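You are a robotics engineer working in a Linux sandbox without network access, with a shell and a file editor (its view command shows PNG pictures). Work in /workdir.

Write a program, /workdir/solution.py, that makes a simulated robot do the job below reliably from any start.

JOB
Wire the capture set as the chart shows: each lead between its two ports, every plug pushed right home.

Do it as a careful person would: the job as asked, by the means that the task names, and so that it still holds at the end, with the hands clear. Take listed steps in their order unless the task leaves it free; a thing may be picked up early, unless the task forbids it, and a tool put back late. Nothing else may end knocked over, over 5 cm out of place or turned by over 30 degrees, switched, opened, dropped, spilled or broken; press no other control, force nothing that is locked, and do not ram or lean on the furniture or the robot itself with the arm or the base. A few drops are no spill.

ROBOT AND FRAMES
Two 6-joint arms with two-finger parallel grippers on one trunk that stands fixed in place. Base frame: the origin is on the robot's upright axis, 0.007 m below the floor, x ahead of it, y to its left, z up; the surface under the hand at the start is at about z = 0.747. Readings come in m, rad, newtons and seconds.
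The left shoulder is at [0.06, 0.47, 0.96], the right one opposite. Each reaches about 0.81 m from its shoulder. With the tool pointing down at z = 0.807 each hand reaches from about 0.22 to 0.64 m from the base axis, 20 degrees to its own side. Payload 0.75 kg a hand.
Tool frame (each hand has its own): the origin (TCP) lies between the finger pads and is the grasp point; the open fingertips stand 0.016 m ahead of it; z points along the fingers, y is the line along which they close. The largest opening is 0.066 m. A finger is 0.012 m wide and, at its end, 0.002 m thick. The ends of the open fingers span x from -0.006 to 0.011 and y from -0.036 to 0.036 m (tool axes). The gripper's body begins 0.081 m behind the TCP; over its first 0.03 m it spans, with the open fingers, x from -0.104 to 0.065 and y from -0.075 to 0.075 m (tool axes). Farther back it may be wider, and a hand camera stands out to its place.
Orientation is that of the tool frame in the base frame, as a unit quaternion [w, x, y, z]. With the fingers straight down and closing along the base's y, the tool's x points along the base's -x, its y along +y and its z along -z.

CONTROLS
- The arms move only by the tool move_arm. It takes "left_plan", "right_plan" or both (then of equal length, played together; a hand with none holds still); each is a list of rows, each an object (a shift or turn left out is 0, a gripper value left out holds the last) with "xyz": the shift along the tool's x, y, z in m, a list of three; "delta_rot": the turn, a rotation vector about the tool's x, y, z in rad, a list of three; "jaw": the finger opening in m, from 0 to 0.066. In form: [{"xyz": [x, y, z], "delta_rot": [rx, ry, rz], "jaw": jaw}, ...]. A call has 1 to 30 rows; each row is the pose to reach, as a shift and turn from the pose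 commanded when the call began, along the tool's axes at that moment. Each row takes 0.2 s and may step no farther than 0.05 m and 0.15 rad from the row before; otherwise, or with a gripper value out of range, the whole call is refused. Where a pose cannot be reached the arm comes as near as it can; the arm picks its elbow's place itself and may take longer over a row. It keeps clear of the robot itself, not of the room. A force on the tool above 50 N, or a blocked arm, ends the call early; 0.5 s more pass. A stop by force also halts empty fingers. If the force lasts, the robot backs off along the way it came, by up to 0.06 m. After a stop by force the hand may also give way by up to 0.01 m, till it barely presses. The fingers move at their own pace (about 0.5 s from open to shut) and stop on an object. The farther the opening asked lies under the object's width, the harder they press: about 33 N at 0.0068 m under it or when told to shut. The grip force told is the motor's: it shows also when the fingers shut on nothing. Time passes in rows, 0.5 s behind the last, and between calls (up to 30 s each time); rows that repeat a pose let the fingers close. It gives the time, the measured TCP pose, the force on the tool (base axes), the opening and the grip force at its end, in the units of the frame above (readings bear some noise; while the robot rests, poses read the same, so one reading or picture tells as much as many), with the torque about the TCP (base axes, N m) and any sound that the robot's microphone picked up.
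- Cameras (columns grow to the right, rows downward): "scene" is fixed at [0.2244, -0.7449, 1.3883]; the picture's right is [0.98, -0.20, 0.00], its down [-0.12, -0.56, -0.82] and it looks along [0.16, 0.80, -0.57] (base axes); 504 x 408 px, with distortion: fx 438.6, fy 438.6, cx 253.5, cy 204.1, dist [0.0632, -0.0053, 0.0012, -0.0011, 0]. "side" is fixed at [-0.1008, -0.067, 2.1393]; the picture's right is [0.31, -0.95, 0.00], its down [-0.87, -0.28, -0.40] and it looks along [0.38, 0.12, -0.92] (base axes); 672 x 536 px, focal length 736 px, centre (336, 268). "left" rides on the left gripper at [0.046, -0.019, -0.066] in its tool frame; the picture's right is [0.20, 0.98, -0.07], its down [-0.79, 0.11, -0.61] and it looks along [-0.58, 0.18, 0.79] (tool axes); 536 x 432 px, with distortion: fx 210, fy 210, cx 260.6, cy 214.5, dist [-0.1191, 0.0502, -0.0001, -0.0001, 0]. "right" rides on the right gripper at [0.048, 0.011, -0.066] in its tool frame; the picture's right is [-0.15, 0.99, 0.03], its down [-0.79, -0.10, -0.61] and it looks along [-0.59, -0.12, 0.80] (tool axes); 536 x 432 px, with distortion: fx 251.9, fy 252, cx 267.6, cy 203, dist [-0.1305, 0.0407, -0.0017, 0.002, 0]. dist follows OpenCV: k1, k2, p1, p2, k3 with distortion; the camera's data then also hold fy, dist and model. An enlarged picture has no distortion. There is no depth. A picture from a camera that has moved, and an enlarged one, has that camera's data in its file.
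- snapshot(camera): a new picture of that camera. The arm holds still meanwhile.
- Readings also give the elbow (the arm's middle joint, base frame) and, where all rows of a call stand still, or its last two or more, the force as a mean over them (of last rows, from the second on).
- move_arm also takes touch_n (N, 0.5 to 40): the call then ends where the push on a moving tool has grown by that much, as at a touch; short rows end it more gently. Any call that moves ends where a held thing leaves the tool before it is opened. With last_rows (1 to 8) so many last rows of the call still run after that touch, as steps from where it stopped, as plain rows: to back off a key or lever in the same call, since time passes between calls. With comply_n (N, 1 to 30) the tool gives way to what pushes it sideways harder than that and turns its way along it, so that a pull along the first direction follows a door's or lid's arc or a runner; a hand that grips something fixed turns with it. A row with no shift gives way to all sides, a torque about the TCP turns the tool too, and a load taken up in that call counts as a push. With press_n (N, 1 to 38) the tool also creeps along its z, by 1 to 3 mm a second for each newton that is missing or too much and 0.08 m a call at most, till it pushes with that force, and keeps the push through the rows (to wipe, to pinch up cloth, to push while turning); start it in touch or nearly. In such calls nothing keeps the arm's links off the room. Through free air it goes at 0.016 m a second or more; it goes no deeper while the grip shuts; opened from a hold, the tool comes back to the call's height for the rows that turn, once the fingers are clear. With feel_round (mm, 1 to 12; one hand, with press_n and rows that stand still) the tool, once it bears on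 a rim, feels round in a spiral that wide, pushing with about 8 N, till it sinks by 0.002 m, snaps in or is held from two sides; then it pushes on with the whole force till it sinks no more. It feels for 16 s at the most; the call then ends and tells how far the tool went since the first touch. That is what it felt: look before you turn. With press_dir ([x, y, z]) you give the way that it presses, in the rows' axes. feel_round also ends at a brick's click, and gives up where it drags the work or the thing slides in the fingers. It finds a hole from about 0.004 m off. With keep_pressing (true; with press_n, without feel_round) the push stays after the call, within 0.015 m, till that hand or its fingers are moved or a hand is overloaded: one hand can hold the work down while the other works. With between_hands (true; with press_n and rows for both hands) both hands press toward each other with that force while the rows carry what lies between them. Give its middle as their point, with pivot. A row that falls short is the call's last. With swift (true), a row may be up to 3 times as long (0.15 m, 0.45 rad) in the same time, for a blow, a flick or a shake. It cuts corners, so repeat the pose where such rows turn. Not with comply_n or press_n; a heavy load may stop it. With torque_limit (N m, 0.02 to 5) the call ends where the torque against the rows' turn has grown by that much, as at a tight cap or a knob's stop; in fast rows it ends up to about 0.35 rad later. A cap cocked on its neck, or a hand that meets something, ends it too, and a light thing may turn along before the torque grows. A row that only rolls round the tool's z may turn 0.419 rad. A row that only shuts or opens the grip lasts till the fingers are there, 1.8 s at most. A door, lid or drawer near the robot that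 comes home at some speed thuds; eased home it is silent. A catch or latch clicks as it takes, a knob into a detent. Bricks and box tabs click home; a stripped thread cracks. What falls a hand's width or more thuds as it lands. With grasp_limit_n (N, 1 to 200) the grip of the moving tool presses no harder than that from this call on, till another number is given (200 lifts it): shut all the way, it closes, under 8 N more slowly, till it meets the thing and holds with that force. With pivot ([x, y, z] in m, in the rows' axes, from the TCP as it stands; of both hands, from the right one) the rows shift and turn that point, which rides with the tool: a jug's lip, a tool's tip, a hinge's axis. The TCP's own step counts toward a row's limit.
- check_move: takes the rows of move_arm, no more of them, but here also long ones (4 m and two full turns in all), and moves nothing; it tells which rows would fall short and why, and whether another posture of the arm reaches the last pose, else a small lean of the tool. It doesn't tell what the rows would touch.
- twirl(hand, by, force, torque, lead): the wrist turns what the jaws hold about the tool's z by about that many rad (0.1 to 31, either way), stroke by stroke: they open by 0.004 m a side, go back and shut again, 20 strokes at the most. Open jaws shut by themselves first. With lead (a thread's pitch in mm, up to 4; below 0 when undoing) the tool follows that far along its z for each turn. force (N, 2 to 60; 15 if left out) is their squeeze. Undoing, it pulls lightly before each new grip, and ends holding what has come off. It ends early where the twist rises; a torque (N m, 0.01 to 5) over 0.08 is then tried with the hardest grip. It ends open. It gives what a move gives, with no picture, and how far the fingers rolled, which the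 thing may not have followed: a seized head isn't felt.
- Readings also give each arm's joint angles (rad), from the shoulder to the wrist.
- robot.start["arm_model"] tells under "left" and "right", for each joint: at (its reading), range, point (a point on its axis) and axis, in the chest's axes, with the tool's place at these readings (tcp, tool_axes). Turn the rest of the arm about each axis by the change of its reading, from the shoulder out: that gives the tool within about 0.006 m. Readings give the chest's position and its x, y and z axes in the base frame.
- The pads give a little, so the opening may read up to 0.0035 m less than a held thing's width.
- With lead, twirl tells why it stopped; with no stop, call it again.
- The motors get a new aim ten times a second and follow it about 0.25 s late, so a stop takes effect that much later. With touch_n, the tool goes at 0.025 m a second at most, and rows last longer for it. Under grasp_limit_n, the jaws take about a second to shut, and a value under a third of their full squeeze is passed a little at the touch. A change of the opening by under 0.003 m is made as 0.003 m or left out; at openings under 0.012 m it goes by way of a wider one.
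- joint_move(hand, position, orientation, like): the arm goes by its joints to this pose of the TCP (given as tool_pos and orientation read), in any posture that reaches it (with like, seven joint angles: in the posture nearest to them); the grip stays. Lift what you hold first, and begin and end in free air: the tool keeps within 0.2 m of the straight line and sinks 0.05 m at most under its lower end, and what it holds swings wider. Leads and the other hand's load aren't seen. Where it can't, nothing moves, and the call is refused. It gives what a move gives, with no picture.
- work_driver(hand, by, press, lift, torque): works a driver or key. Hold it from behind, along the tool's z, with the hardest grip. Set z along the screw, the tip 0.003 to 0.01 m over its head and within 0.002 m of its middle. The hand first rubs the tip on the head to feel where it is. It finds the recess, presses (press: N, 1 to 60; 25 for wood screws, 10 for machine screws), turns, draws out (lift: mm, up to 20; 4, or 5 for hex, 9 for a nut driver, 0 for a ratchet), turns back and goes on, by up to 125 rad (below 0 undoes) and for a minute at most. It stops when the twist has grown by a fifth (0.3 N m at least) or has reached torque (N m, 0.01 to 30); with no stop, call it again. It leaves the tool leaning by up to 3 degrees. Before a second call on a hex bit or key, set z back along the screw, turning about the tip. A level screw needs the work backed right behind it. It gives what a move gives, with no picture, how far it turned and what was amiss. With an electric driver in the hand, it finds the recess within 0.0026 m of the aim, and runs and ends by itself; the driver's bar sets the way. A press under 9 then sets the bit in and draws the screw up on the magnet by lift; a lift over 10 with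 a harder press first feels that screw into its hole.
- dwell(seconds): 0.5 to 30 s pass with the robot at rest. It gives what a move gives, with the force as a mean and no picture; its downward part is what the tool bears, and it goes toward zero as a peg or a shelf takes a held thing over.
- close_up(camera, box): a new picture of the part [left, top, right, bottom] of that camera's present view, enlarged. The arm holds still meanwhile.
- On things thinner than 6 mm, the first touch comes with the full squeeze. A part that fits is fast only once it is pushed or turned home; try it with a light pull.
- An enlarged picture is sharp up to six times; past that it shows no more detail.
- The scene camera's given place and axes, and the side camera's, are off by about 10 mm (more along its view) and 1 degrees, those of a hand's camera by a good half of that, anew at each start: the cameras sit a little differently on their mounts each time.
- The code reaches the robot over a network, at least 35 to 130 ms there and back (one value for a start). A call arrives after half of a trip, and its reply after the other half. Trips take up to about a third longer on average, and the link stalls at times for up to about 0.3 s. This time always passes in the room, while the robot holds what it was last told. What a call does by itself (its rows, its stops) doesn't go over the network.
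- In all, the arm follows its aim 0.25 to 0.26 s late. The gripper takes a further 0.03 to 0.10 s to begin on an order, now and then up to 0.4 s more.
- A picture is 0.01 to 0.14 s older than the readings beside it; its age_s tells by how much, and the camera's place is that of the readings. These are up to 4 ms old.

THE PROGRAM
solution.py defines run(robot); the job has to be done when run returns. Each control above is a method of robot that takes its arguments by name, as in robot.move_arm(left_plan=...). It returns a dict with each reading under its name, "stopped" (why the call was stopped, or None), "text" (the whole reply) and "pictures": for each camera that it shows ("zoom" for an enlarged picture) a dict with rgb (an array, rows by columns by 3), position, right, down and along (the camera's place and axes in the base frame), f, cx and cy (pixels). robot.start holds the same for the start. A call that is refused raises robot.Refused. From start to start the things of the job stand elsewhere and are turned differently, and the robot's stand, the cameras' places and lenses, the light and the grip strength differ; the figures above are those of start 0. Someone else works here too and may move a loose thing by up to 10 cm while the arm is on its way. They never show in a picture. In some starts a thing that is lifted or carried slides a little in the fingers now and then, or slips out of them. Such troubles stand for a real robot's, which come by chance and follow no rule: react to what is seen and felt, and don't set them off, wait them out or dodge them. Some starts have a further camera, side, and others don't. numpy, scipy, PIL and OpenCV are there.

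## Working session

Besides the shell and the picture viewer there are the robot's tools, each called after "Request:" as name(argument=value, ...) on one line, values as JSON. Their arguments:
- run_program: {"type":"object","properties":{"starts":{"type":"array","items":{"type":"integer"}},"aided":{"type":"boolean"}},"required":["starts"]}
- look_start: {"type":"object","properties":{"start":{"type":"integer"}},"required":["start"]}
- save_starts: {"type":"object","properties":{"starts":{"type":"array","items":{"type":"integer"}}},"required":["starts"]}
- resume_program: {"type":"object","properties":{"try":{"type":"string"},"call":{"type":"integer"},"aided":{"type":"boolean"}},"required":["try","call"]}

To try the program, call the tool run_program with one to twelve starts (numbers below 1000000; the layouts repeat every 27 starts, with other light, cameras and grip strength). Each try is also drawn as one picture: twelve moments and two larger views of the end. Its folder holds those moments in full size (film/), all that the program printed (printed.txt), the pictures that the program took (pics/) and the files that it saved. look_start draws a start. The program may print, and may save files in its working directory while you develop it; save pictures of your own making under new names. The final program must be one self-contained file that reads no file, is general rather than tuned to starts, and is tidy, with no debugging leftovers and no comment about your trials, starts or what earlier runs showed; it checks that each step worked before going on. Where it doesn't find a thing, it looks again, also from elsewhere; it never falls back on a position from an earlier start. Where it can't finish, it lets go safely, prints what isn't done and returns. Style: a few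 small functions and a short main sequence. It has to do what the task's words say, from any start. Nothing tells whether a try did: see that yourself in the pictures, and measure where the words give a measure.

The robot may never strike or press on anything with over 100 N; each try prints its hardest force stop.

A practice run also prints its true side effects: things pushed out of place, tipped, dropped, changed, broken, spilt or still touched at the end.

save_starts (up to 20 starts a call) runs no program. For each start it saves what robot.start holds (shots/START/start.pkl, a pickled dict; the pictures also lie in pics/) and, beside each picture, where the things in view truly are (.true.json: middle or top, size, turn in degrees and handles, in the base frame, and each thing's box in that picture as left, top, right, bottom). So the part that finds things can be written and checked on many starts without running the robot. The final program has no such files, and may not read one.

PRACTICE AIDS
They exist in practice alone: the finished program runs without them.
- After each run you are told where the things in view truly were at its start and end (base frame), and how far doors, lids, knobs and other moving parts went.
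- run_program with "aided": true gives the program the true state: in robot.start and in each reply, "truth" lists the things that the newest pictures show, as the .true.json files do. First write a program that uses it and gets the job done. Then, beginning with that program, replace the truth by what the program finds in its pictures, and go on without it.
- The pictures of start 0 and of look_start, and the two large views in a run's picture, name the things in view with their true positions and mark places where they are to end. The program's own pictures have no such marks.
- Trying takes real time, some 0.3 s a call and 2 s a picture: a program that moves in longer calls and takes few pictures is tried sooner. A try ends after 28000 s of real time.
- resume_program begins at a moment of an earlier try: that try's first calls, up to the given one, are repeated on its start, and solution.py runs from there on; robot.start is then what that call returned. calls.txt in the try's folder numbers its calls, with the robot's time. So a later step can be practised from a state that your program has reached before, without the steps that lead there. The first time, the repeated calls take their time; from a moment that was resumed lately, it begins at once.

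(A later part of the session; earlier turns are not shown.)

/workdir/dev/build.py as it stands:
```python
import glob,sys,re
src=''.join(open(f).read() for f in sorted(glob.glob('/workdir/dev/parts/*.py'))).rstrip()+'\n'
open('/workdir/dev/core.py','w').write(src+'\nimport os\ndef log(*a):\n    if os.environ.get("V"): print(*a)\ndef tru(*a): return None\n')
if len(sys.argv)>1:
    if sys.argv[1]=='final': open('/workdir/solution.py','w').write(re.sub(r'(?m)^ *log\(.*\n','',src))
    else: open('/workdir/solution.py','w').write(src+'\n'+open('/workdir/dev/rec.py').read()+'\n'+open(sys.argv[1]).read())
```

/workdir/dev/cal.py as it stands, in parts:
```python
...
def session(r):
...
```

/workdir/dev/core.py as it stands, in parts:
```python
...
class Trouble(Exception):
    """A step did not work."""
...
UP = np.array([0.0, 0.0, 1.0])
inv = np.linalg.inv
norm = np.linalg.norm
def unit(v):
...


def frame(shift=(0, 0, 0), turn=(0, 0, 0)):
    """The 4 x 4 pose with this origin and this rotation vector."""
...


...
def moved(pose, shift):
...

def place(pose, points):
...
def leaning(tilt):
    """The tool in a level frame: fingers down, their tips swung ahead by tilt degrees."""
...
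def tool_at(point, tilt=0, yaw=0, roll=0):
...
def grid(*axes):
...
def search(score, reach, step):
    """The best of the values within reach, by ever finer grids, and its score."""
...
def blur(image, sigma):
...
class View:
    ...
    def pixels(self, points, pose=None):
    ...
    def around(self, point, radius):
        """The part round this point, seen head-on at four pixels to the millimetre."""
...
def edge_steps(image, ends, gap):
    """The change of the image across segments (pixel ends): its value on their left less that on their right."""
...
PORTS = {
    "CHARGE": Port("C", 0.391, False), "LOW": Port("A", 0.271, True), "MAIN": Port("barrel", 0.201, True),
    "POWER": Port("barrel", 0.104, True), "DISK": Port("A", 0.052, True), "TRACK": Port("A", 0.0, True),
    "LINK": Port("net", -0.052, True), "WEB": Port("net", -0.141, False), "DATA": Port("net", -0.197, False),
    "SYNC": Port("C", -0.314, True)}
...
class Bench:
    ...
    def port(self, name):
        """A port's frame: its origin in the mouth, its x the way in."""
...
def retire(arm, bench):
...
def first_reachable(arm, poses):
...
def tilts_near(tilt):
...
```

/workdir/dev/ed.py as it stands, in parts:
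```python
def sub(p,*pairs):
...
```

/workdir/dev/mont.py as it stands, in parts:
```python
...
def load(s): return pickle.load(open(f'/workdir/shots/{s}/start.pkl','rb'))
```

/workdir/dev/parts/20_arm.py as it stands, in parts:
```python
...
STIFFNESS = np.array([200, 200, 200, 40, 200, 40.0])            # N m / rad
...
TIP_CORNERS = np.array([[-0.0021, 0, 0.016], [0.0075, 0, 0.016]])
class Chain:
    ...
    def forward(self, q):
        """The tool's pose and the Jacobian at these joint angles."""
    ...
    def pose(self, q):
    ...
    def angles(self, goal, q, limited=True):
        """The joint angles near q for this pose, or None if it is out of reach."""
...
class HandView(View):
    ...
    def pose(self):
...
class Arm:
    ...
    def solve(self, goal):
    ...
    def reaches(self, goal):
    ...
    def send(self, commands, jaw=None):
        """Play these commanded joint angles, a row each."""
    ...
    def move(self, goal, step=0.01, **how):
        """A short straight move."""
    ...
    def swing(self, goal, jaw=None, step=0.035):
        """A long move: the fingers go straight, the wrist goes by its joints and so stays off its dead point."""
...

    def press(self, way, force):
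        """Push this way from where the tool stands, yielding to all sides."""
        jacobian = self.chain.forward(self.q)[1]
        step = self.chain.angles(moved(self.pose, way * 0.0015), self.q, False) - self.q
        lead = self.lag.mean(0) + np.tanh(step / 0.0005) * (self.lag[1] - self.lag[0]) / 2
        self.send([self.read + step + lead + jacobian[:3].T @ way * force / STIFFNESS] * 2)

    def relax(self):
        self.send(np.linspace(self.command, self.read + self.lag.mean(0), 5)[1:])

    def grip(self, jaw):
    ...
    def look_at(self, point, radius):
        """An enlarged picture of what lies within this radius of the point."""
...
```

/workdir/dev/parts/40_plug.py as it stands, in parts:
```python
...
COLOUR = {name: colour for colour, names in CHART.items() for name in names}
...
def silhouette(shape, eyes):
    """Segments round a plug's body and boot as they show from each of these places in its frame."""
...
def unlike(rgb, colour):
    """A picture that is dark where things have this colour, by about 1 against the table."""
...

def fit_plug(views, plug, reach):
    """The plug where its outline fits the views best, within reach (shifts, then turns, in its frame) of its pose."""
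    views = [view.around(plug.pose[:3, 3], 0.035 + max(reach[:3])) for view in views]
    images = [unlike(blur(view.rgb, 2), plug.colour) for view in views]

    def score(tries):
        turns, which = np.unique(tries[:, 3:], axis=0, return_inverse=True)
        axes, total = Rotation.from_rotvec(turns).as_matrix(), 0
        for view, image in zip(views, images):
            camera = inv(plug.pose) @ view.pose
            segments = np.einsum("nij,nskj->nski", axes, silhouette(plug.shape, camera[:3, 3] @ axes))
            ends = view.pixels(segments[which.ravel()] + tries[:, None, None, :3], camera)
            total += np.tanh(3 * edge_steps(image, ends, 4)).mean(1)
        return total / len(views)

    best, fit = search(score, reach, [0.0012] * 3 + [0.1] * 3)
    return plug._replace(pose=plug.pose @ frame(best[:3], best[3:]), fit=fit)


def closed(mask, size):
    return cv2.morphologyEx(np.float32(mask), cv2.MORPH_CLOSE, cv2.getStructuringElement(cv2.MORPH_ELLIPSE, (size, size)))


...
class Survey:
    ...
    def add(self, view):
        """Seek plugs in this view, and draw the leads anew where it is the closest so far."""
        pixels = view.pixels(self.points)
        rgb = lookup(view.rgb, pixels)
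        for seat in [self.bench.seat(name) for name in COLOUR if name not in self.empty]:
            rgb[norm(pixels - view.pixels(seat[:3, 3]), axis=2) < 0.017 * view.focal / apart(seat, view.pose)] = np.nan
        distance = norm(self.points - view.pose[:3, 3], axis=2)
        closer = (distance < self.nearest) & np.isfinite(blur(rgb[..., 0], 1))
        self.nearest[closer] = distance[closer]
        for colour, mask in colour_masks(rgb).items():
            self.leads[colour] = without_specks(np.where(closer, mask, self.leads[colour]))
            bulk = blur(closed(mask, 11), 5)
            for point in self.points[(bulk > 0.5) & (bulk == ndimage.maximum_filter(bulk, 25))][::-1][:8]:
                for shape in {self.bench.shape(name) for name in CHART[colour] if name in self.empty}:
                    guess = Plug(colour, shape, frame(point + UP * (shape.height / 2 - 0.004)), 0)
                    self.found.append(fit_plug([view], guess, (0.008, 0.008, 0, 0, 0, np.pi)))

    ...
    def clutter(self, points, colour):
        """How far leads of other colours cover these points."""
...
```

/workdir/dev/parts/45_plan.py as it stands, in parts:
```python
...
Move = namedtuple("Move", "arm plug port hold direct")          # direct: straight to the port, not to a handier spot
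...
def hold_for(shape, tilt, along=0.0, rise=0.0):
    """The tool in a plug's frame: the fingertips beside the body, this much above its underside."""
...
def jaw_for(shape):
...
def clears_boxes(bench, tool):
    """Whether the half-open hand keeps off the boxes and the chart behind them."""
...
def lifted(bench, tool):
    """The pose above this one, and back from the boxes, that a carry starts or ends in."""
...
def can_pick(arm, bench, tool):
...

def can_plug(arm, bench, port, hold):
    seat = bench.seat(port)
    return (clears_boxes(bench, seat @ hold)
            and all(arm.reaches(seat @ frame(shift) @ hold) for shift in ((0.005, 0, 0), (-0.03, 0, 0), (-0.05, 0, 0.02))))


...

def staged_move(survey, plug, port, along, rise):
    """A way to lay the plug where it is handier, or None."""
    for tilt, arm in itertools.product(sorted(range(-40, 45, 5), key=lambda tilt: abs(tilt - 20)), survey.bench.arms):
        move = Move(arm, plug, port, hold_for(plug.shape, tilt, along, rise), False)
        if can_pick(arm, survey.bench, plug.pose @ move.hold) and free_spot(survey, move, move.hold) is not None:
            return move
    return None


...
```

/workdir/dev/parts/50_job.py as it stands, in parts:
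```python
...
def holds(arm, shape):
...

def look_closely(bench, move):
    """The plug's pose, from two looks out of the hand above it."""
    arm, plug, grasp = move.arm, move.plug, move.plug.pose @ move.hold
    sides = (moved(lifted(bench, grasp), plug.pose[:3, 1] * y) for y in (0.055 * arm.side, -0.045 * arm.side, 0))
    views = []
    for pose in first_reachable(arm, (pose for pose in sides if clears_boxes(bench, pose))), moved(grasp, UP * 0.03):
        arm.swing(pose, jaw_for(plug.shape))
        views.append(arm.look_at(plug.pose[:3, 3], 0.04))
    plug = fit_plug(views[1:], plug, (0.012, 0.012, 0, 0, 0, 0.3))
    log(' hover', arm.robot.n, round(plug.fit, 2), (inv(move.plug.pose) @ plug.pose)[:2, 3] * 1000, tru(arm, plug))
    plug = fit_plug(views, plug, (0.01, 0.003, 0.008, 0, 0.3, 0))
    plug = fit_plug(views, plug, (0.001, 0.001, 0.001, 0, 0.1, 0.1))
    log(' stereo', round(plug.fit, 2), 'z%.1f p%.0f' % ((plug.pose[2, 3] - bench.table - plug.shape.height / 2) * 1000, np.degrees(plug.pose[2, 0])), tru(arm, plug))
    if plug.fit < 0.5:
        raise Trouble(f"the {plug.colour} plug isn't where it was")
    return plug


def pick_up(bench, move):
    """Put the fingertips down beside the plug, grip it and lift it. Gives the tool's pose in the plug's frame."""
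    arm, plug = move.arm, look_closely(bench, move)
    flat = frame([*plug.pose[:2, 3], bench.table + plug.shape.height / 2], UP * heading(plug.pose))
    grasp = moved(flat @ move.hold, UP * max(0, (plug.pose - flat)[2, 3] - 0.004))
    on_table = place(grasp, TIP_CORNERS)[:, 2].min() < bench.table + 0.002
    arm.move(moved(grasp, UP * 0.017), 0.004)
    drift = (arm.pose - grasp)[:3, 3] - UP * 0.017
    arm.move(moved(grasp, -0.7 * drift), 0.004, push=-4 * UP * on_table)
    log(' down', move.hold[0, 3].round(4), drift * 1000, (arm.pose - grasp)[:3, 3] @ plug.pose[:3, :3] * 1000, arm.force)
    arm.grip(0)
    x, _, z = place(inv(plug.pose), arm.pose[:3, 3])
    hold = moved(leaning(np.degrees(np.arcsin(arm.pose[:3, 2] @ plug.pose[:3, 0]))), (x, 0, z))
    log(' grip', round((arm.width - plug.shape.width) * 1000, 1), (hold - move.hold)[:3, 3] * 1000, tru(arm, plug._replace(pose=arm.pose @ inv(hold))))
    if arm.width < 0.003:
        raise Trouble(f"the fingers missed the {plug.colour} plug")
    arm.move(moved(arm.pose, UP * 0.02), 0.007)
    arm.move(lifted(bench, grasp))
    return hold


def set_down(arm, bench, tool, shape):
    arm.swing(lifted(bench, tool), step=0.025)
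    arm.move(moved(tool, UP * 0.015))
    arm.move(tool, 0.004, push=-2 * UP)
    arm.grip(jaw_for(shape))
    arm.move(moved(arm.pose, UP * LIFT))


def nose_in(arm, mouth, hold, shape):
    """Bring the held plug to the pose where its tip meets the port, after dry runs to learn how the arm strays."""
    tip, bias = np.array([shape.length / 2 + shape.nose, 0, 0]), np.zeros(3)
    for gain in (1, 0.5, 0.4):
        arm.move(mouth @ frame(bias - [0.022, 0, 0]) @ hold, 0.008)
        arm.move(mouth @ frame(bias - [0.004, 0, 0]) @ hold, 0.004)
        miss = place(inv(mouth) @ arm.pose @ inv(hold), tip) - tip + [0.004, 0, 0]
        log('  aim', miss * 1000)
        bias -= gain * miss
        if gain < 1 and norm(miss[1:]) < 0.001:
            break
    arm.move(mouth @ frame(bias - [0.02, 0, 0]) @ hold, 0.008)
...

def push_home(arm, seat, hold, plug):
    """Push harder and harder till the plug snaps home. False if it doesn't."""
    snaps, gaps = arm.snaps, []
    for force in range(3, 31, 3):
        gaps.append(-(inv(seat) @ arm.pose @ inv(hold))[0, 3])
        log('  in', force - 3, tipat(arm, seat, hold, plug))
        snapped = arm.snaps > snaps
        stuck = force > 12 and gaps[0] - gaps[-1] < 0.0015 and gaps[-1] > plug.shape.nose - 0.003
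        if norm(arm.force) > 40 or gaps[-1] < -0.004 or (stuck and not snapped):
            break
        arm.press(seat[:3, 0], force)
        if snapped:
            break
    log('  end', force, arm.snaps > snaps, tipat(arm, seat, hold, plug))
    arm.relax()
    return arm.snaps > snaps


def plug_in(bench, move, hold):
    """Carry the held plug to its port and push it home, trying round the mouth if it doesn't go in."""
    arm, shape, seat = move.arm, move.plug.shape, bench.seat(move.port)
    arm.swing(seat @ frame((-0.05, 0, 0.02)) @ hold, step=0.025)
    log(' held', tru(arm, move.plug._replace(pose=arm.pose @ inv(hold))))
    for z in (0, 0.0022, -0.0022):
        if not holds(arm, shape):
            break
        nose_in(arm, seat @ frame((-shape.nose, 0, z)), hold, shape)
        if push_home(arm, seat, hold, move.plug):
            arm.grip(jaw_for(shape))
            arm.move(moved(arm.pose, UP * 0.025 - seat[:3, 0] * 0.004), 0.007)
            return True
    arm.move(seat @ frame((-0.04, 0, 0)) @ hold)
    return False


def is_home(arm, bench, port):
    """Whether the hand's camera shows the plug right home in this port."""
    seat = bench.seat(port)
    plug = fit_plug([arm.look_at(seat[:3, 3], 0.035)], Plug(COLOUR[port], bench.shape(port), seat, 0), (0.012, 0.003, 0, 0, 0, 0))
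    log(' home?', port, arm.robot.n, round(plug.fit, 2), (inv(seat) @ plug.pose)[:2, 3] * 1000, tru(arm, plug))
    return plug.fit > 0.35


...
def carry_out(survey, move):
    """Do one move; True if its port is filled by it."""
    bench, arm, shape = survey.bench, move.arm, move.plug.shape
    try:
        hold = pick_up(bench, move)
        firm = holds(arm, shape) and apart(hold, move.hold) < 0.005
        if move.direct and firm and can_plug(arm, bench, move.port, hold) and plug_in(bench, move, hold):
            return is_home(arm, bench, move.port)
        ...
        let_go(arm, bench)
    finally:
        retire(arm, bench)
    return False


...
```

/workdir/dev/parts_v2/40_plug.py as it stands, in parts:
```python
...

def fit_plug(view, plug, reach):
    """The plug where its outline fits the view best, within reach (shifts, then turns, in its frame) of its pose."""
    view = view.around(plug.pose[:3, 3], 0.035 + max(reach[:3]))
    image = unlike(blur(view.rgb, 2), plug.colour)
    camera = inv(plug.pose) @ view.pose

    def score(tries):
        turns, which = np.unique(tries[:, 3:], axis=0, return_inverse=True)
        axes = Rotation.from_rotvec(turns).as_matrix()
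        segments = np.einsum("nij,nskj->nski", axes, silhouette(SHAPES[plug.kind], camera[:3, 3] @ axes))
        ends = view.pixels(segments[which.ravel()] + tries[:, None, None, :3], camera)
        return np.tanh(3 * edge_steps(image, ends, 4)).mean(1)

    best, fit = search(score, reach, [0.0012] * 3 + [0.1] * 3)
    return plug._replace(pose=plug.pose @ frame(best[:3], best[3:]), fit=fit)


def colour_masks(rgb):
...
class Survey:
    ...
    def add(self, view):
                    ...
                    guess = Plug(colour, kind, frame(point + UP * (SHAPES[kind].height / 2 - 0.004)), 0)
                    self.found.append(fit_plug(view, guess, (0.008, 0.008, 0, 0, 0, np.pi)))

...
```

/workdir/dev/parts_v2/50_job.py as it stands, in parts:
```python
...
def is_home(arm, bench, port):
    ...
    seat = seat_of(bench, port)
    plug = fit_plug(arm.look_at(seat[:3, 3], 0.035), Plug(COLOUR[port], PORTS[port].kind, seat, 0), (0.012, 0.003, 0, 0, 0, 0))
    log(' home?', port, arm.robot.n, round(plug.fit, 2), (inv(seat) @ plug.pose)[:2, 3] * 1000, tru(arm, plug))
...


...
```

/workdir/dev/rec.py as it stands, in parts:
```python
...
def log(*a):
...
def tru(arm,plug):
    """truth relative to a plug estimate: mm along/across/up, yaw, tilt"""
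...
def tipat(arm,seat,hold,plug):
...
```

```bash
cd /workdir/dev && cat ed.py; python3 - <<'E'
import json,glob
T=json.load(open(glob.glob('/workdir/shots/3/pics/*scene.true.json')[0]))
T=T if isinstance(T,list) else T['things']
print([t for t in T if 'plug' in t['name']][3])
E
rm -rf parts_v3; cp -r parts parts_v3
python3 - <<'E'
from ed import *
import re
p='/workdir/dev/parts/50_job.py'; s=open(p).read()
a=s.index('def look_closely'); b=s.index('def set_down')
s=s[:a]+'''def pick_up(bench, move):
    """Look closely at the plug, put the fingertips down beside it, grip it and lift it. Gives the hold that it has."""
    arm, plug = move.arm, move.plug
    arm.swing(lifted(bench, plug.pose @ move.hold), jaw_for(plug.shape))
    arm.move(moved(plug.pose @ move.hold, UP * 0.03))
    plug = fit_plug(arm.look_at(plug.pose[:3, 3], 0.04), plug, (0.012, 0.012, 0, 0, 0, 0.3))
    log(' hover', arm.robot.n, round(plug.fit, 2), (inv(move.plug.pose) @ plug.pose)[:2, 3] * 1000, tru(arm, plug))
    if plug.fit < 0.5:
        raise Trouble(f"the {plug.colour} plug isn't where it was")
    grasp = plug.pose @ move.hold
    on_table = place(grasp, TIP_CORNERS)[:, 2].min() < bench.table + 0.002
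    arm.move(moved(grasp, UP * 0.017), 0.004)
    drift = (arm.pose - grasp)[:3, 3] - UP * 0.017
    arm.move(moved(grasp, -0.7 * drift), 0.004, push=-4 * UP * on_table)
    log(' down', move.hold[0, 3].round(4), drift * 1000, (arm.pose - grasp)[:3, 3] @ plug.pose[:3, :3] * 1000, arm.force)
    arm.grip(0)
    x, _, z = place(inv(plug.pose), arm.pose[:3, 3])
    hold = moved(leaning(np.degrees(np.arcsin(arm.pose[:3, 2] @ plug.pose[:3, 0]))), (x, 0, z))
    log(' grip', round((arm.width - plug.shape.width) * 1000, 1), (hold - move.hold)[:3, 3] * 1000, tru(arm, plug._replace(pose=arm.pose @ inv(hold))))
    if arm.width < 0.003:
        raise Trouble(f"the fingers missed the {plug.colour} plug")
    arm.move(moved(arm.pose, UP * 0.02), 0.007)
    arm.move(lifted(bench, grasp))
    return hold


def stand_by(helper, point):
    """Take the free hand to where its camera has this point in view from the side and a little from above."""
    across = helper.side * max(0.2, -0.02 - helper.side * point[1])
    spots = (point + [-back, across, 0.36 * abs(across)] for back in (0.03, 0.06, 0.09))
    poses = (tool_at(spot, tilt, -80 * helper.side) for spot in spots for tilt in tilts_near(30))
    helper.swing(first_reachable(helper, poses))


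def see_hold(helper, move, hold):
    """The tool's pose in the held plug's frame, as the free hand's camera shows the two."""
    arm = move.arm
    view = helper.look_at(arm.pose[:3, 3], 0.04)
    log(' held', arm.robot.n, tru(arm, move.plug._replace(pose=arm.pose @ inv(hold))), keep_side(view, arm, move.plug, hold))
    return hold


'''+s[b:]
a=s.index('def push_home'); b=s.index('def is_home')
s=s[:a]+'''def push_home(arm, seat, hold, plug):
    """Push harder and harder, at last with a wiggle, till the plug snaps home. False if it doesn't."""
    snaps, gaps = arm.snaps, []
    wiggle = [(force, y, z) for force in (18, 21, 23) for y, z in ((0, 5), (0, -5), (6, 0), (-6, 0))]
    for push in [(force, 0, 0) for force in range(3, 19, 3)] + wiggle:
        gaps.append(-(inv(seat) @ arm.pose @ inv(hold))[0, 3])
        log('  in', push, tipat(arm, seat, hold, plug))
        stuck = push[0] > 12 and gaps[0] - gaps[-1] < 0.0015 and gaps[-1] > plug.shape.nose - 0.003
        if arm.snaps > snaps or stuck or gaps[-1] < -0.004 or norm(arm.force) > 43:
            break
        arm.press(seat[:3, :3] @ push)
    log('  end', push, arm.snaps > snaps, tipat(arm, seat, hold, plug))
    arm.relax()
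    return arm.snaps > snaps


def plug_in(bench, move, hold):
    """Carry the held plug to its port and push it home, trying round the mouth if it doesn't go in."""
    arm, shape, seat = move.arm, move.plug.shape, bench.seat(move.port)
    helper = next(other for other in bench.arms if other is not arm)
    arm.swing(seat @ frame((-0.05, 0, 0.02)) @ hold, step=0.025)
    stand_by(helper, place(seat, (-0.04, 0, 0)))
    for z in (0, 0.0022, -0.0022):
        arm.move(seat @ frame((-0.04, 0, 0)) @ hold)
        hold = see_hold(helper, move, hold)
        if not holds(arm, shape):
            break
        nose_in(arm, seat @ frame((-shape.nose, 0, z)), hold, shape)
        if push_home(arm, seat, hold, move.plug):
            arm.grip(jaw_for(shape))
            arm.move(moved(arm.pose, UP * 0.025 - seat[:3, 0] * 0.004), 0.007)
            log(' side', helper.look_at(seat[:3, 3], 0.02) and arm.robot.n)
            return True
    arm.move(seat @ frame((-0.04, 0, 0)) @ hold)
    return False


'''+s[b:]
s=s.replace('fit_plug([arm.look_at(seat[:3, 3], 0.035)]','fit_plug(arm.look_at(seat[:3, 3], 0.035)')
s=s.replace('''    finally:
        retire(arm, bench)
''','''    finally:
        for each in bench.arms:
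            retire(each, bench)
''')
open(p,'w').write(s)

p='/workdir/dev/parts/40_plug.py'; s=open(p).read()
a=s.index('def fit_plug'); b=s.index('def closed')
s=s[:a]+'''def fit_plug(view, plug, reach):
    """The plug where its outline fits the view best, within reach (shifts, then turns, in its frame) of its pose."""
    view = view.around(plug.pose[:3, 3], 0.035 + max(reach[:3]))
    image, camera = unlike(blur(view.rgb, 2), plug.colour), inv(plug.pose) @ view.pose

    def score(tries):
        turns, which = np.unique(tries[:, 3:], axis=0, return_inverse=True)
        axes = Rotation.from_rotvec(turns).as_matrix()
        segments = np.einsum("nij,nskj->nski", axes, silhouette(plug.shape, camera[:3, 3] @ axes))
        ends = view.pixels(segments[which.ravel()] + tries[:, None, None, :3], camera)
        return np.tanh(3 * edge_steps(image, ends, 4)).mean(1)

    best, fit = search(score, reach, [0.0012] * 3 + [0.1] * 3)
    return plug._replace(pose=plug.pose @ frame(best[:3], best[3:]), fit=fit)


'''+s[b:]
s=s.replace('fit_plug([view], guess','fit_plug(view, guess')
open(p,'w').write(s)

p='/workdir/dev/parts/20_arm.py'; s=open(p).read()
a=s.index('    def press'); b=s.index('    def relax')
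s=s[:a]+'''    def press(self, force):
        """Push with this force from where the tool stands, yielding to all sides."""
        jacobian = self.chain.forward(self.q)[1]
        step = self.chain.angles(moved(self.pose, unit(force) * 0.0015), self.q, False) - self.q
        lead = self.lag.mean(0) + np.tanh(step / 0.0005) * (self.lag[1] - self.lag[0]) / 2
        self.send([self.read + step + lead + jacobian[:3].T @ force / STIFFNESS] * 2)

'''+s[b:]
open(p,'w').write(s)

p='/workdir/dev/parts/45_plan.py'; s=open(p).read()
a=s.index('def can_plug'); b=s.index('def staged_move')
s=s[:a]+'''def can_plug(arm, bench, port, hold, spare=0.001):
    seat = bench.seat(port)
    return (clears_boxes(bench, seat @ hold)
            and all(arm.reaches(seat @ frame(shift) @ hold) for shift in ((spare, 0, 0), (-0.05, 0, 0.02))))


def direct_move(bench, plug, port, along=0.0):
    """A way to take the plug straight to its port, with as much reach to spare as may be; or None."""
    middle = (plug.pose + bench.port(port))[1, 3]
    arms = sorted(bench.arms, key=lambda arm: -arm.side * middle)
    for spare, tilt, arm in itertools.product((0.015, 0.006), tilts_near(20), arms):
        hold = hold_for(plug.shape, tilt, along)
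        if can_plug(arm, bench, port, hold, spare) and can_pick(arm, bench, plug.pose @ hold):
            return Move(arm, plug, port, hold, True)
    return None


def free_spot(survey, move, hold):
    """A clear place to lay the held plug, from which it can go to its port even if its lead turns it; or None."""
    bench, (arm, plug, port) = survey.bench, move[:3]
    z = bench.table + plug.shape.height / 2 - bench.port(port)[2, 3]
    shifts = grid(np.arange(-0.18, -0.05, 0.02), np.arange(-0.12, 0.121, 0.02), [z]).reshape(-1, 3)
    shifts = shifts[np.abs(shifts[:, 1] + PORTS[port].along - 0.06) < 0.38]
    patch = grid(np.arange(-0.04, 0.028, 0.002), np.arange(-0.022, 0.023, 0.002), [0]).reshape(-1, 3)
    crowd = survey.clutter(place(bench.port(port), shifts[:, None] + patch), plug.colour).mean(1)
    costs = norm(shifts - [-0.09, 0, z], axis=1) + 0.5 * np.sqrt(crowd)
    for k, turn in sorted(itertools.product(range(len(costs)), (0.7, 0.4, 0.1)), key=lambda it: costs[it[0]] - 0.3 * it[1]):
        spot = bench.port(port) @ frame(shifts[k])
        settled = [plug._replace(pose=spot @ frame(turn=UP * turn * side)) for side in (1, -1)]
        if (spot[1, 3] * arm.side > -0.05 and can_pick(arm, bench, spot @ hold)
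                and all(direct_move(bench, there, port) for there in settled)):
            return spot
    return None


'''+s[b:]
open(p,'w').write(s)
p='/workdir/dev/rec.py'; s=open(p).read()
s+='''def keep_side(view,arm,plug,hold):
    v=view.around(arm.pose[:3,3],0.055)
    pickle.dump((v.rgb.astype('float16'),v.pose,v.focal,v.centre,arm.pose,arm.width,plug.colour,tuple(plug.shape),hold,[t for t in (arm.robot.truth or []) if t['name']==plug.colour+' plug']),open('side%04d.pkl'%arm.robot.n,'wb'))
    return ''
'''
open(p,'w').write(s)
E
python3 build.py none.py; cat > an17.py <<'E'
from cal import *
import time
B,view,L,lg=session('017_start12')
A=B.arms[0]
for p in (tool_at((0.6,-0.1,0.77),20),tool_at((0.4,0.1,0.77),20)):
    t=time.time(); r=A.reaches(p); print(r,time.time()-t)
for n in COLOUR:
  for h in B.arms:
    point=place(B.seat(n),(-0.04,0,0))
    if point[1]*h.side>0.08: continue
    h.swing=lambda p:print(n,h.name,None if p is None else (p[:3,3]*1000,np.degrees(np.arccos(-p[2,2])),h.solve(p)))
    stand_by(h,point)
E
python3 an17.py
```

```text
def sub(p,*pairs):
    p='/workdir/dev/'+p; s=open(p).read()
    for a,b in zip(pairs[::2],pairs[1::2]):
        assert s.count(a)==1,(p,s.count(a),a); s=s.replace(a,b)
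    open(p,'w').write(s)
def cut(p,a,b,new):
    """replace from marker a up to (not including) marker b"""
    p='/workdir/dev/'+p; s=open(p).read(); i=s.index(a); j=s.index(b,i+1) if b else len(s)
    open(p,'w').write(s[:i]+new+s[j:])
{'name': 'white plug', 'centre': [0.436, 0.014, 0.739], 'size': [0.017, 0.01, 0.047], 'yaw': -68.0, 'tilt': 90, 'foot_top_z': [0.734, 0.744], 'box': [242, 217, 248, 226]}
False 0.006935834884643555
True 0.0011906623840332031
CHARGE right (array([523.1,  20. , 918.2]), np.float64(35.00000000000002), array([ 0.7,  1. ,  0.6,  0.4,  1.1, -0.8]))
LOW right (array([506.1,  20. , 878.1]), np.float64(29.999999999999993), array([ 0.7,  1. ,  0.7,  0.4,  1.1, -0.8]))
MAIN right (array([499.7,  20. , 853.2]), np.float64(29.999999999999993), array([ 0.7,  1. ,  0.8,  0.4,  1. , -0.8]))
POWER right (array([490.1, -44.9, 842.1]), np.float64(29.999999999999993), array([ 0.7,  0.8,  1.2,  0.5,  0.8, -1. ]))
TRACK left (array([480.3, 251.6, 842. ]), np.float64(29.999999999999993), array([ 0.3,  0.5,  1.8,  0.7,  0.8, -1.6]))
TRACK right (array([ 480.3, -148.4,  842. ]), np.float64(29.999999999999993), array([ 0.5,  0.6,  1.6,  0.6,  0.7, -1.3]))
SYNC left (array([456.5, -20. , 854.3]), np.float64(29.999999999999993), array([ 0.8,  0.8,  1.1,  0.4,  0.8, -0.8]))
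LINK left (array([476.3, 199.9, 841.9]), np.float64(29.999999999999993), array([ 0.4,  0.5,  1.7,  0.7,  0.7, -1.5]))
LINK right (array([ 476.3, -200.1,  841.9]), np.float64(29.999999999999993), array([ 0.4,  0.5,  1.7,  0.7,  0.7, -1.5]))
DATA left (array([462.6,  55.5, 841.7]), np.float64(29.999999999999993), array([ 0.7,  0.7,  1.4,  0.5,  0.7, -1. ]))
```

```bash
cd /workdir/dev && python3 -c "
from ed import *
sub('parts/50_job.py','(0.03, 0.06, 0.09)','(0.05, 0.08, 0.11)')" && python3 build.py none.py
```

```text
(no output)
```

Request:
run_program(starts=[0,1,3,4,12,17], aided=true)

```text
start 0: the program ran to its end; ended at 772 s after 447 calls; force stops 0; side effects: none; picture: runs/018_start0/film.png
truly, at the start (base frame, m): black lead middle [0.34, 0.405, 0.749]; black plug middle [0.444, 0.443, 0.753], turned -99.0 degrees; black plug middle [0.426, 0.335, 0.753], turned -99.0 degrees; white lead middle [0.298, 0.177, 0.748]; white plug middle [0.396, 0.231, 0.751], turned -92.0 degrees; white plug middle [0.391, 0.112, 0.752], turned -94.0 degrees; orange lead middle [0.301, 0.094, 0.749]; orange plug middle [0.422, 0.194, 0.752], turned -93.0 degrees; orange plug middle [0.398, -0.024, 0.751], turned -96.0 degrees; blue lead middle [0.355, -0.248, 0.749]; blue plug middle [0.464, -0.209, 0.753], turned -101.0 degrees; blue plug middle [0.44, -0.327, 0.753], turned -101.0 degrees; wiring chart middle [0.737, 0.354, 0.915], turned -89.0 degrees
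truly, at the end (base frame, m): black lead middle [0.439, 0.225, 0.78]; black plug middle [0.522, 0.235, 0.779], turned -91.0 degrees; black plug middle [0.524, 0.138, 0.779], turned -91.0 degrees; white lead middle [0.427, 0.364, 0.763]; white plug middle [0.521, 0.425, 0.777], turned -89.0 degrees; white plug middle [0.521, 0.304, 0.779], turned -89.0 degrees; orange lead middle [0.442, -0.128, 0.76]; orange plug middle [0.526, 0.033, 0.778], turned -86.0 degrees; orange plug middle [0.535, -0.28, 0.777], turned -89.0 degrees; blue lead middle [0.435, -0.093, 0.762]; blue plug middle [0.53, -0.019, 0.778], turned -88.0 degrees; blue plug middle [0.532, -0.164, 0.779], turned -87.0 degrees
All leads are plugged in.

start 1: the program ran to its end; ended at 1004 s after 558 calls; force stops 0; side effects: none; picture: runs/018_start1/film.png
truly, at the start (base frame, m): black lead middle [0.284, 0.356, 0.733]; black plug middle [0.391, 0.385, 0.736], turned -105.0 degrees; black plug middle [0.362, 0.279, 0.736], turned -105.0 degrees; white lead middle [0.263, 0.109, 0.732]; white plug middle [0.316, 0.208, 0.734], turned -60.0 degrees; white plug middle [0.377, 0.105, 0.735], turned -59.0 degrees; orange lead middle [0.346, 0.033, 0.734]; orange plug middle [0.468, 0.128, 0.735], turned -96.0 degrees; orange plug middle [0.44, -0.09, 0.734], turned -97.0 degrees; blue lead middle [0.314, -0.028, 0.733]; blue plug middle [0.429, -0.011, 0.737], turned -111.0 degrees; blue plug middle [0.381, -0.121, 0.737], turned -113.0 degrees; wiring chart middle [0.677, 0.443, 0.898], turned -84.0 degrees; tea tray leaflet middle [0.735, -0.049, 0.861], turned 96.0 degrees
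truly, at the end (base frame, m): black lead middle [0.387, 0.267, 0.747]; black plug middle [0.473, 0.306, 0.763], turned -84.0 degrees; black plug middle [0.484, 0.21, 0.762], turned -84.0 degrees; white lead middle [0.38, 0.397, 0.752]; white plug middle [0.458, 0.495, 0.761], turned -84.0 degrees; white plug middle [0.467, 0.375, 0.762], turned -82.0 degrees; orange lead middle [0.425, -0.06, 0.744]; orange plug middle [0.495, 0.106, 0.762], turned -83.0 degrees; orange plug middle [0.531, -0.205, 0.76], turned -85.0 degrees; blue lead middle [0.416, -0.028, 0.745]; blue plug middle [0.503, 0.055, 0.762], turned -84.0 degrees; blue plug middle [0.518, -0.09, 0.762], turned -84.0 degrees
All leads are plugged in.

start 3: the program ran to its end; ended at 763 s after 406 calls; force stops 0; side effects: none; picture: runs/018_start3/film.png
truly, at the start (base frame, m): black lead middle [0.238, 0.259, 0.736]; black plug middle [0.345, 0.288, 0.74], turned -104.0 degrees; black plug middle [0.318, 0.182, 0.74], turned -104.0 degrees; white lead middle [0.32, 0.034, 0.736]; white plug middle [0.383, 0.123, 0.738], turned -71.0 degrees; white plug middle [0.436, 0.014, 0.739], turned -68.0 degrees; orange lead middle [0.256, -0.049, 0.737]; orange plug middle [0.373, 0.053, 0.739], turned -94.0 degrees; orange plug middle [0.356, -0.166, 0.738], turned -94.0 degrees; blue lead middle [0.309, -0.304, 0.737]; blue plug middle [0.415, -0.256, 0.74], turned -97.0 degrees; blue plug middle [0.401, -0.375, 0.74], turned -97.0 degrees; tea tray leaflet middle [0.676, -0.17, 0.864], turned 86.0 degrees
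truly, at the end (base frame, m): black lead middle [0.375, 0.153, 0.75]; black plug middle [0.471, 0.197, 0.766], turned -92.0 degrees; black plug middle [0.467, 0.1, 0.767], turned -92.0 degrees; white lead middle [0.381, 0.331, 0.75]; white plug middle [0.479, 0.387, 0.765], turned -92.0 degrees; white plug middle [0.472, 0.267, 0.766], turned -91.0 degrees; orange lead middle [0.367, -0.153, 0.748]; orange plug middle [0.463, -0.003, 0.766], turned -92.0 degrees; orange plug middle [0.452, -0.317, 0.765], turned -94.0 degrees; blue lead middle [0.367, -0.138, 0.748]; blue plug middle [0.464, -0.056, 0.766], turned -91.0 degrees; blue plug middle [0.458, -0.201, 0.766], turned -90.0 degrees
All leads are plugged in.

start 4: the program ran to its end; ended at 747 s after 411 calls; force stops 1, the hardest at 50 N; side effects: none; picture: runs/018_start4/film.png
truly, at the start (base frame, m): black lead middle [0.339, 0.35, 0.738]; black plug middle [0.428, 0.42, 0.741], turned -76.0 degrees; black plug middle [0.439, 0.317, 0.741], turned -78.0 degrees; white lead middle [0.353, 0.261, 0.739]; white plug middle [0.462, 0.255, 0.739], turned -126.0 degrees; white plug middle [0.401, 0.154, 0.74], turned -127.0 degrees; orange lead middle [0.367, 0.067, 0.737]; orange plug middle [0.499, 0.149, 0.74], turned -104.0 degrees; orange plug middle [0.447, -0.065, 0.739], turned -104.0 degrees; blue lead middle [0.285, -0.16, 0.737]; blue plug middle [0.39, -0.113, 0.741], turned -97.0 degrees; blue plug middle [0.375, -0.232, 0.741], turned -97.0 degrees
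truly, at the end (base frame, m): black lead middle [0.413, 0.167, 0.75]; black plug middle [0.506, 0.204, 0.766], turned -90.0 degrees; black plug middle [0.506, 0.108, 0.767], turned -91.0 degrees; white lead middle [0.429, 0.296, 0.755]; white plug middle [0.507, 0.394, 0.766], turned -89.0 degrees; white plug middle [0.506, 0.274, 0.767], turned -88.0 degrees; orange lead middle [0.42, -0.15, 0.748]; orange plug middle [0.506, 0.003, 0.766], turned -88.0 degrees; orange plug middle [0.51, -0.31, 0.767], turned -91.0 degrees; blue lead middle [0.43, -0.154, 0.77]; blue plug middle [0.51, -0.049, 0.767], turned -88.0 degrees; blue plug middle [0.511, -0.194, 0.766], turned -89.0 degrees
All leads are plugged in.

start 12: the program ran to its end; ended at 1360 s after 737 calls; force stops 0; side effects: none; picture: runs/018_start12/film.png
truly, at the start (base frame, m): black lead middle [0.437, 0.321, 0.738]; black plug middle [0.539, 0.364, 0.742], turned -98.0 degrees; black plug middle [0.525, 0.254, 0.742], turned -97.0 degrees; white lead middle [0.331, 0.128, 0.739]; white plug middle [0.427, 0.181, 0.741], turned -94.0 degrees; white plug middle [0.427, 0.065, 0.741], turned -93.0 degrees; orange lead middle [0.391, 0.118, 0.738]; orange plug middle [0.535, 0.175, 0.741], turned -113.0 degrees; orange plug middle [0.446, -0.026, 0.74], turned -115.0 degrees; blue lead middle [0.309, -0.212, 0.738]; blue plug middle [0.417, -0.171, 0.742], turned -101.0 degrees; blue plug middle [0.395, -0.289, 0.742], turned -100.0 degrees
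truly, at the end (base frame, m): black lead middle [0.473, 0.224, 0.752]; black plug middle [0.567, 0.25, 0.769], turned -96.0 degrees; black plug middle [0.559, 0.153, 0.768], turned -96.0 degrees; white lead middle [0.496, 0.353, 0.756]; white plug middle [0.589, 0.437, 0.766], turned -92.0 degrees; white plug middle [0.574, 0.319, 0.767], turned -94.0 degrees; orange lead middle [0.44, -0.059, 0.748]; orange plug middle [0.549, 0.049, 0.768], turned -95.0 degrees; orange plug middle [0.522, -0.226, 0.741], turned -106.0 degrees; blue lead middle [0.445, -0.068, 0.751]; blue plug middle [0.547, -0.003, 0.768], turned -95.0 degrees; blue plug middle [0.535, -0.147, 0.768], turned -95.0 degrees
All leads are plugged in.

start 17: the program ran to its end; ended at 755 s after 437 calls; force stops 2, the hardest at 56 N; side effects: none; picture: runs/018_start17/film.png
truly, at the start (base frame, m): black lead middle [0.322, 0.322, 0.742]; black plug middle [0.356, 0.428, 0.743], turned -49.0 degrees; black plug middle [0.428, 0.345, 0.743], turned -48.0 degrees; white lead middle [0.286, 0.211, 0.74]; white plug middle [0.383, 0.236, 0.743], turned -117.0 degrees; white plug middle [0.373, 0.14, 0.742], turned -97.0 degrees; orange lead middle [0.347, 0.013, 0.739]; orange plug middle [0.457, 0.143, 0.742], turned -91.0 degrees; orange plug middle [0.453, -0.077, 0.742], turned -91.0 degrees; blue lead middle [0.314, -0.189, 0.74]; blue plug middle [0.429, -0.179, 0.744], turned -116.0 degrees; blue plug middle [0.376, -0.287, 0.744], turned -116.0 degrees; wiring chart middle [0.674, 0.397, 0.897], turned -81.0 degrees; tea tray leaflet middle [0.733, -0.085, 0.864], turned 100.0 degrees
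truly, at the end (base frame, m): black lead middle [0.396, 0.246, 0.757]; black plug middle [0.474, 0.254, 0.769], turned -84.0 degrees; black plug middle [0.476, 0.179, 0.753], turned -56.0 degrees; white lead middle [0.394, 0.306, 0.746]; white plug middle [0.453, 0.443, 0.769], turned -83.0 degrees; white plug middle [0.476, 0.167, 0.742], turned -126.0 degrees; orange lead middle [0.428, -0.124, 0.751]; orange plug middle [0.497, 0.054, 0.769], turned -82.0 degrees; orange plug middle [0.534, -0.257, 0.768], turned -86.0 degrees; blue lead middle [0.419, -0.079, 0.751]; blue plug middle [0.507, 0.003, 0.769], turned -83.0 degrees; blue plug middle [0.523, -0.141, 0.769], turned -84.0 degrees
Stopped: no loose plug is in sight and in reach.
Not plugged in: LOW.
```

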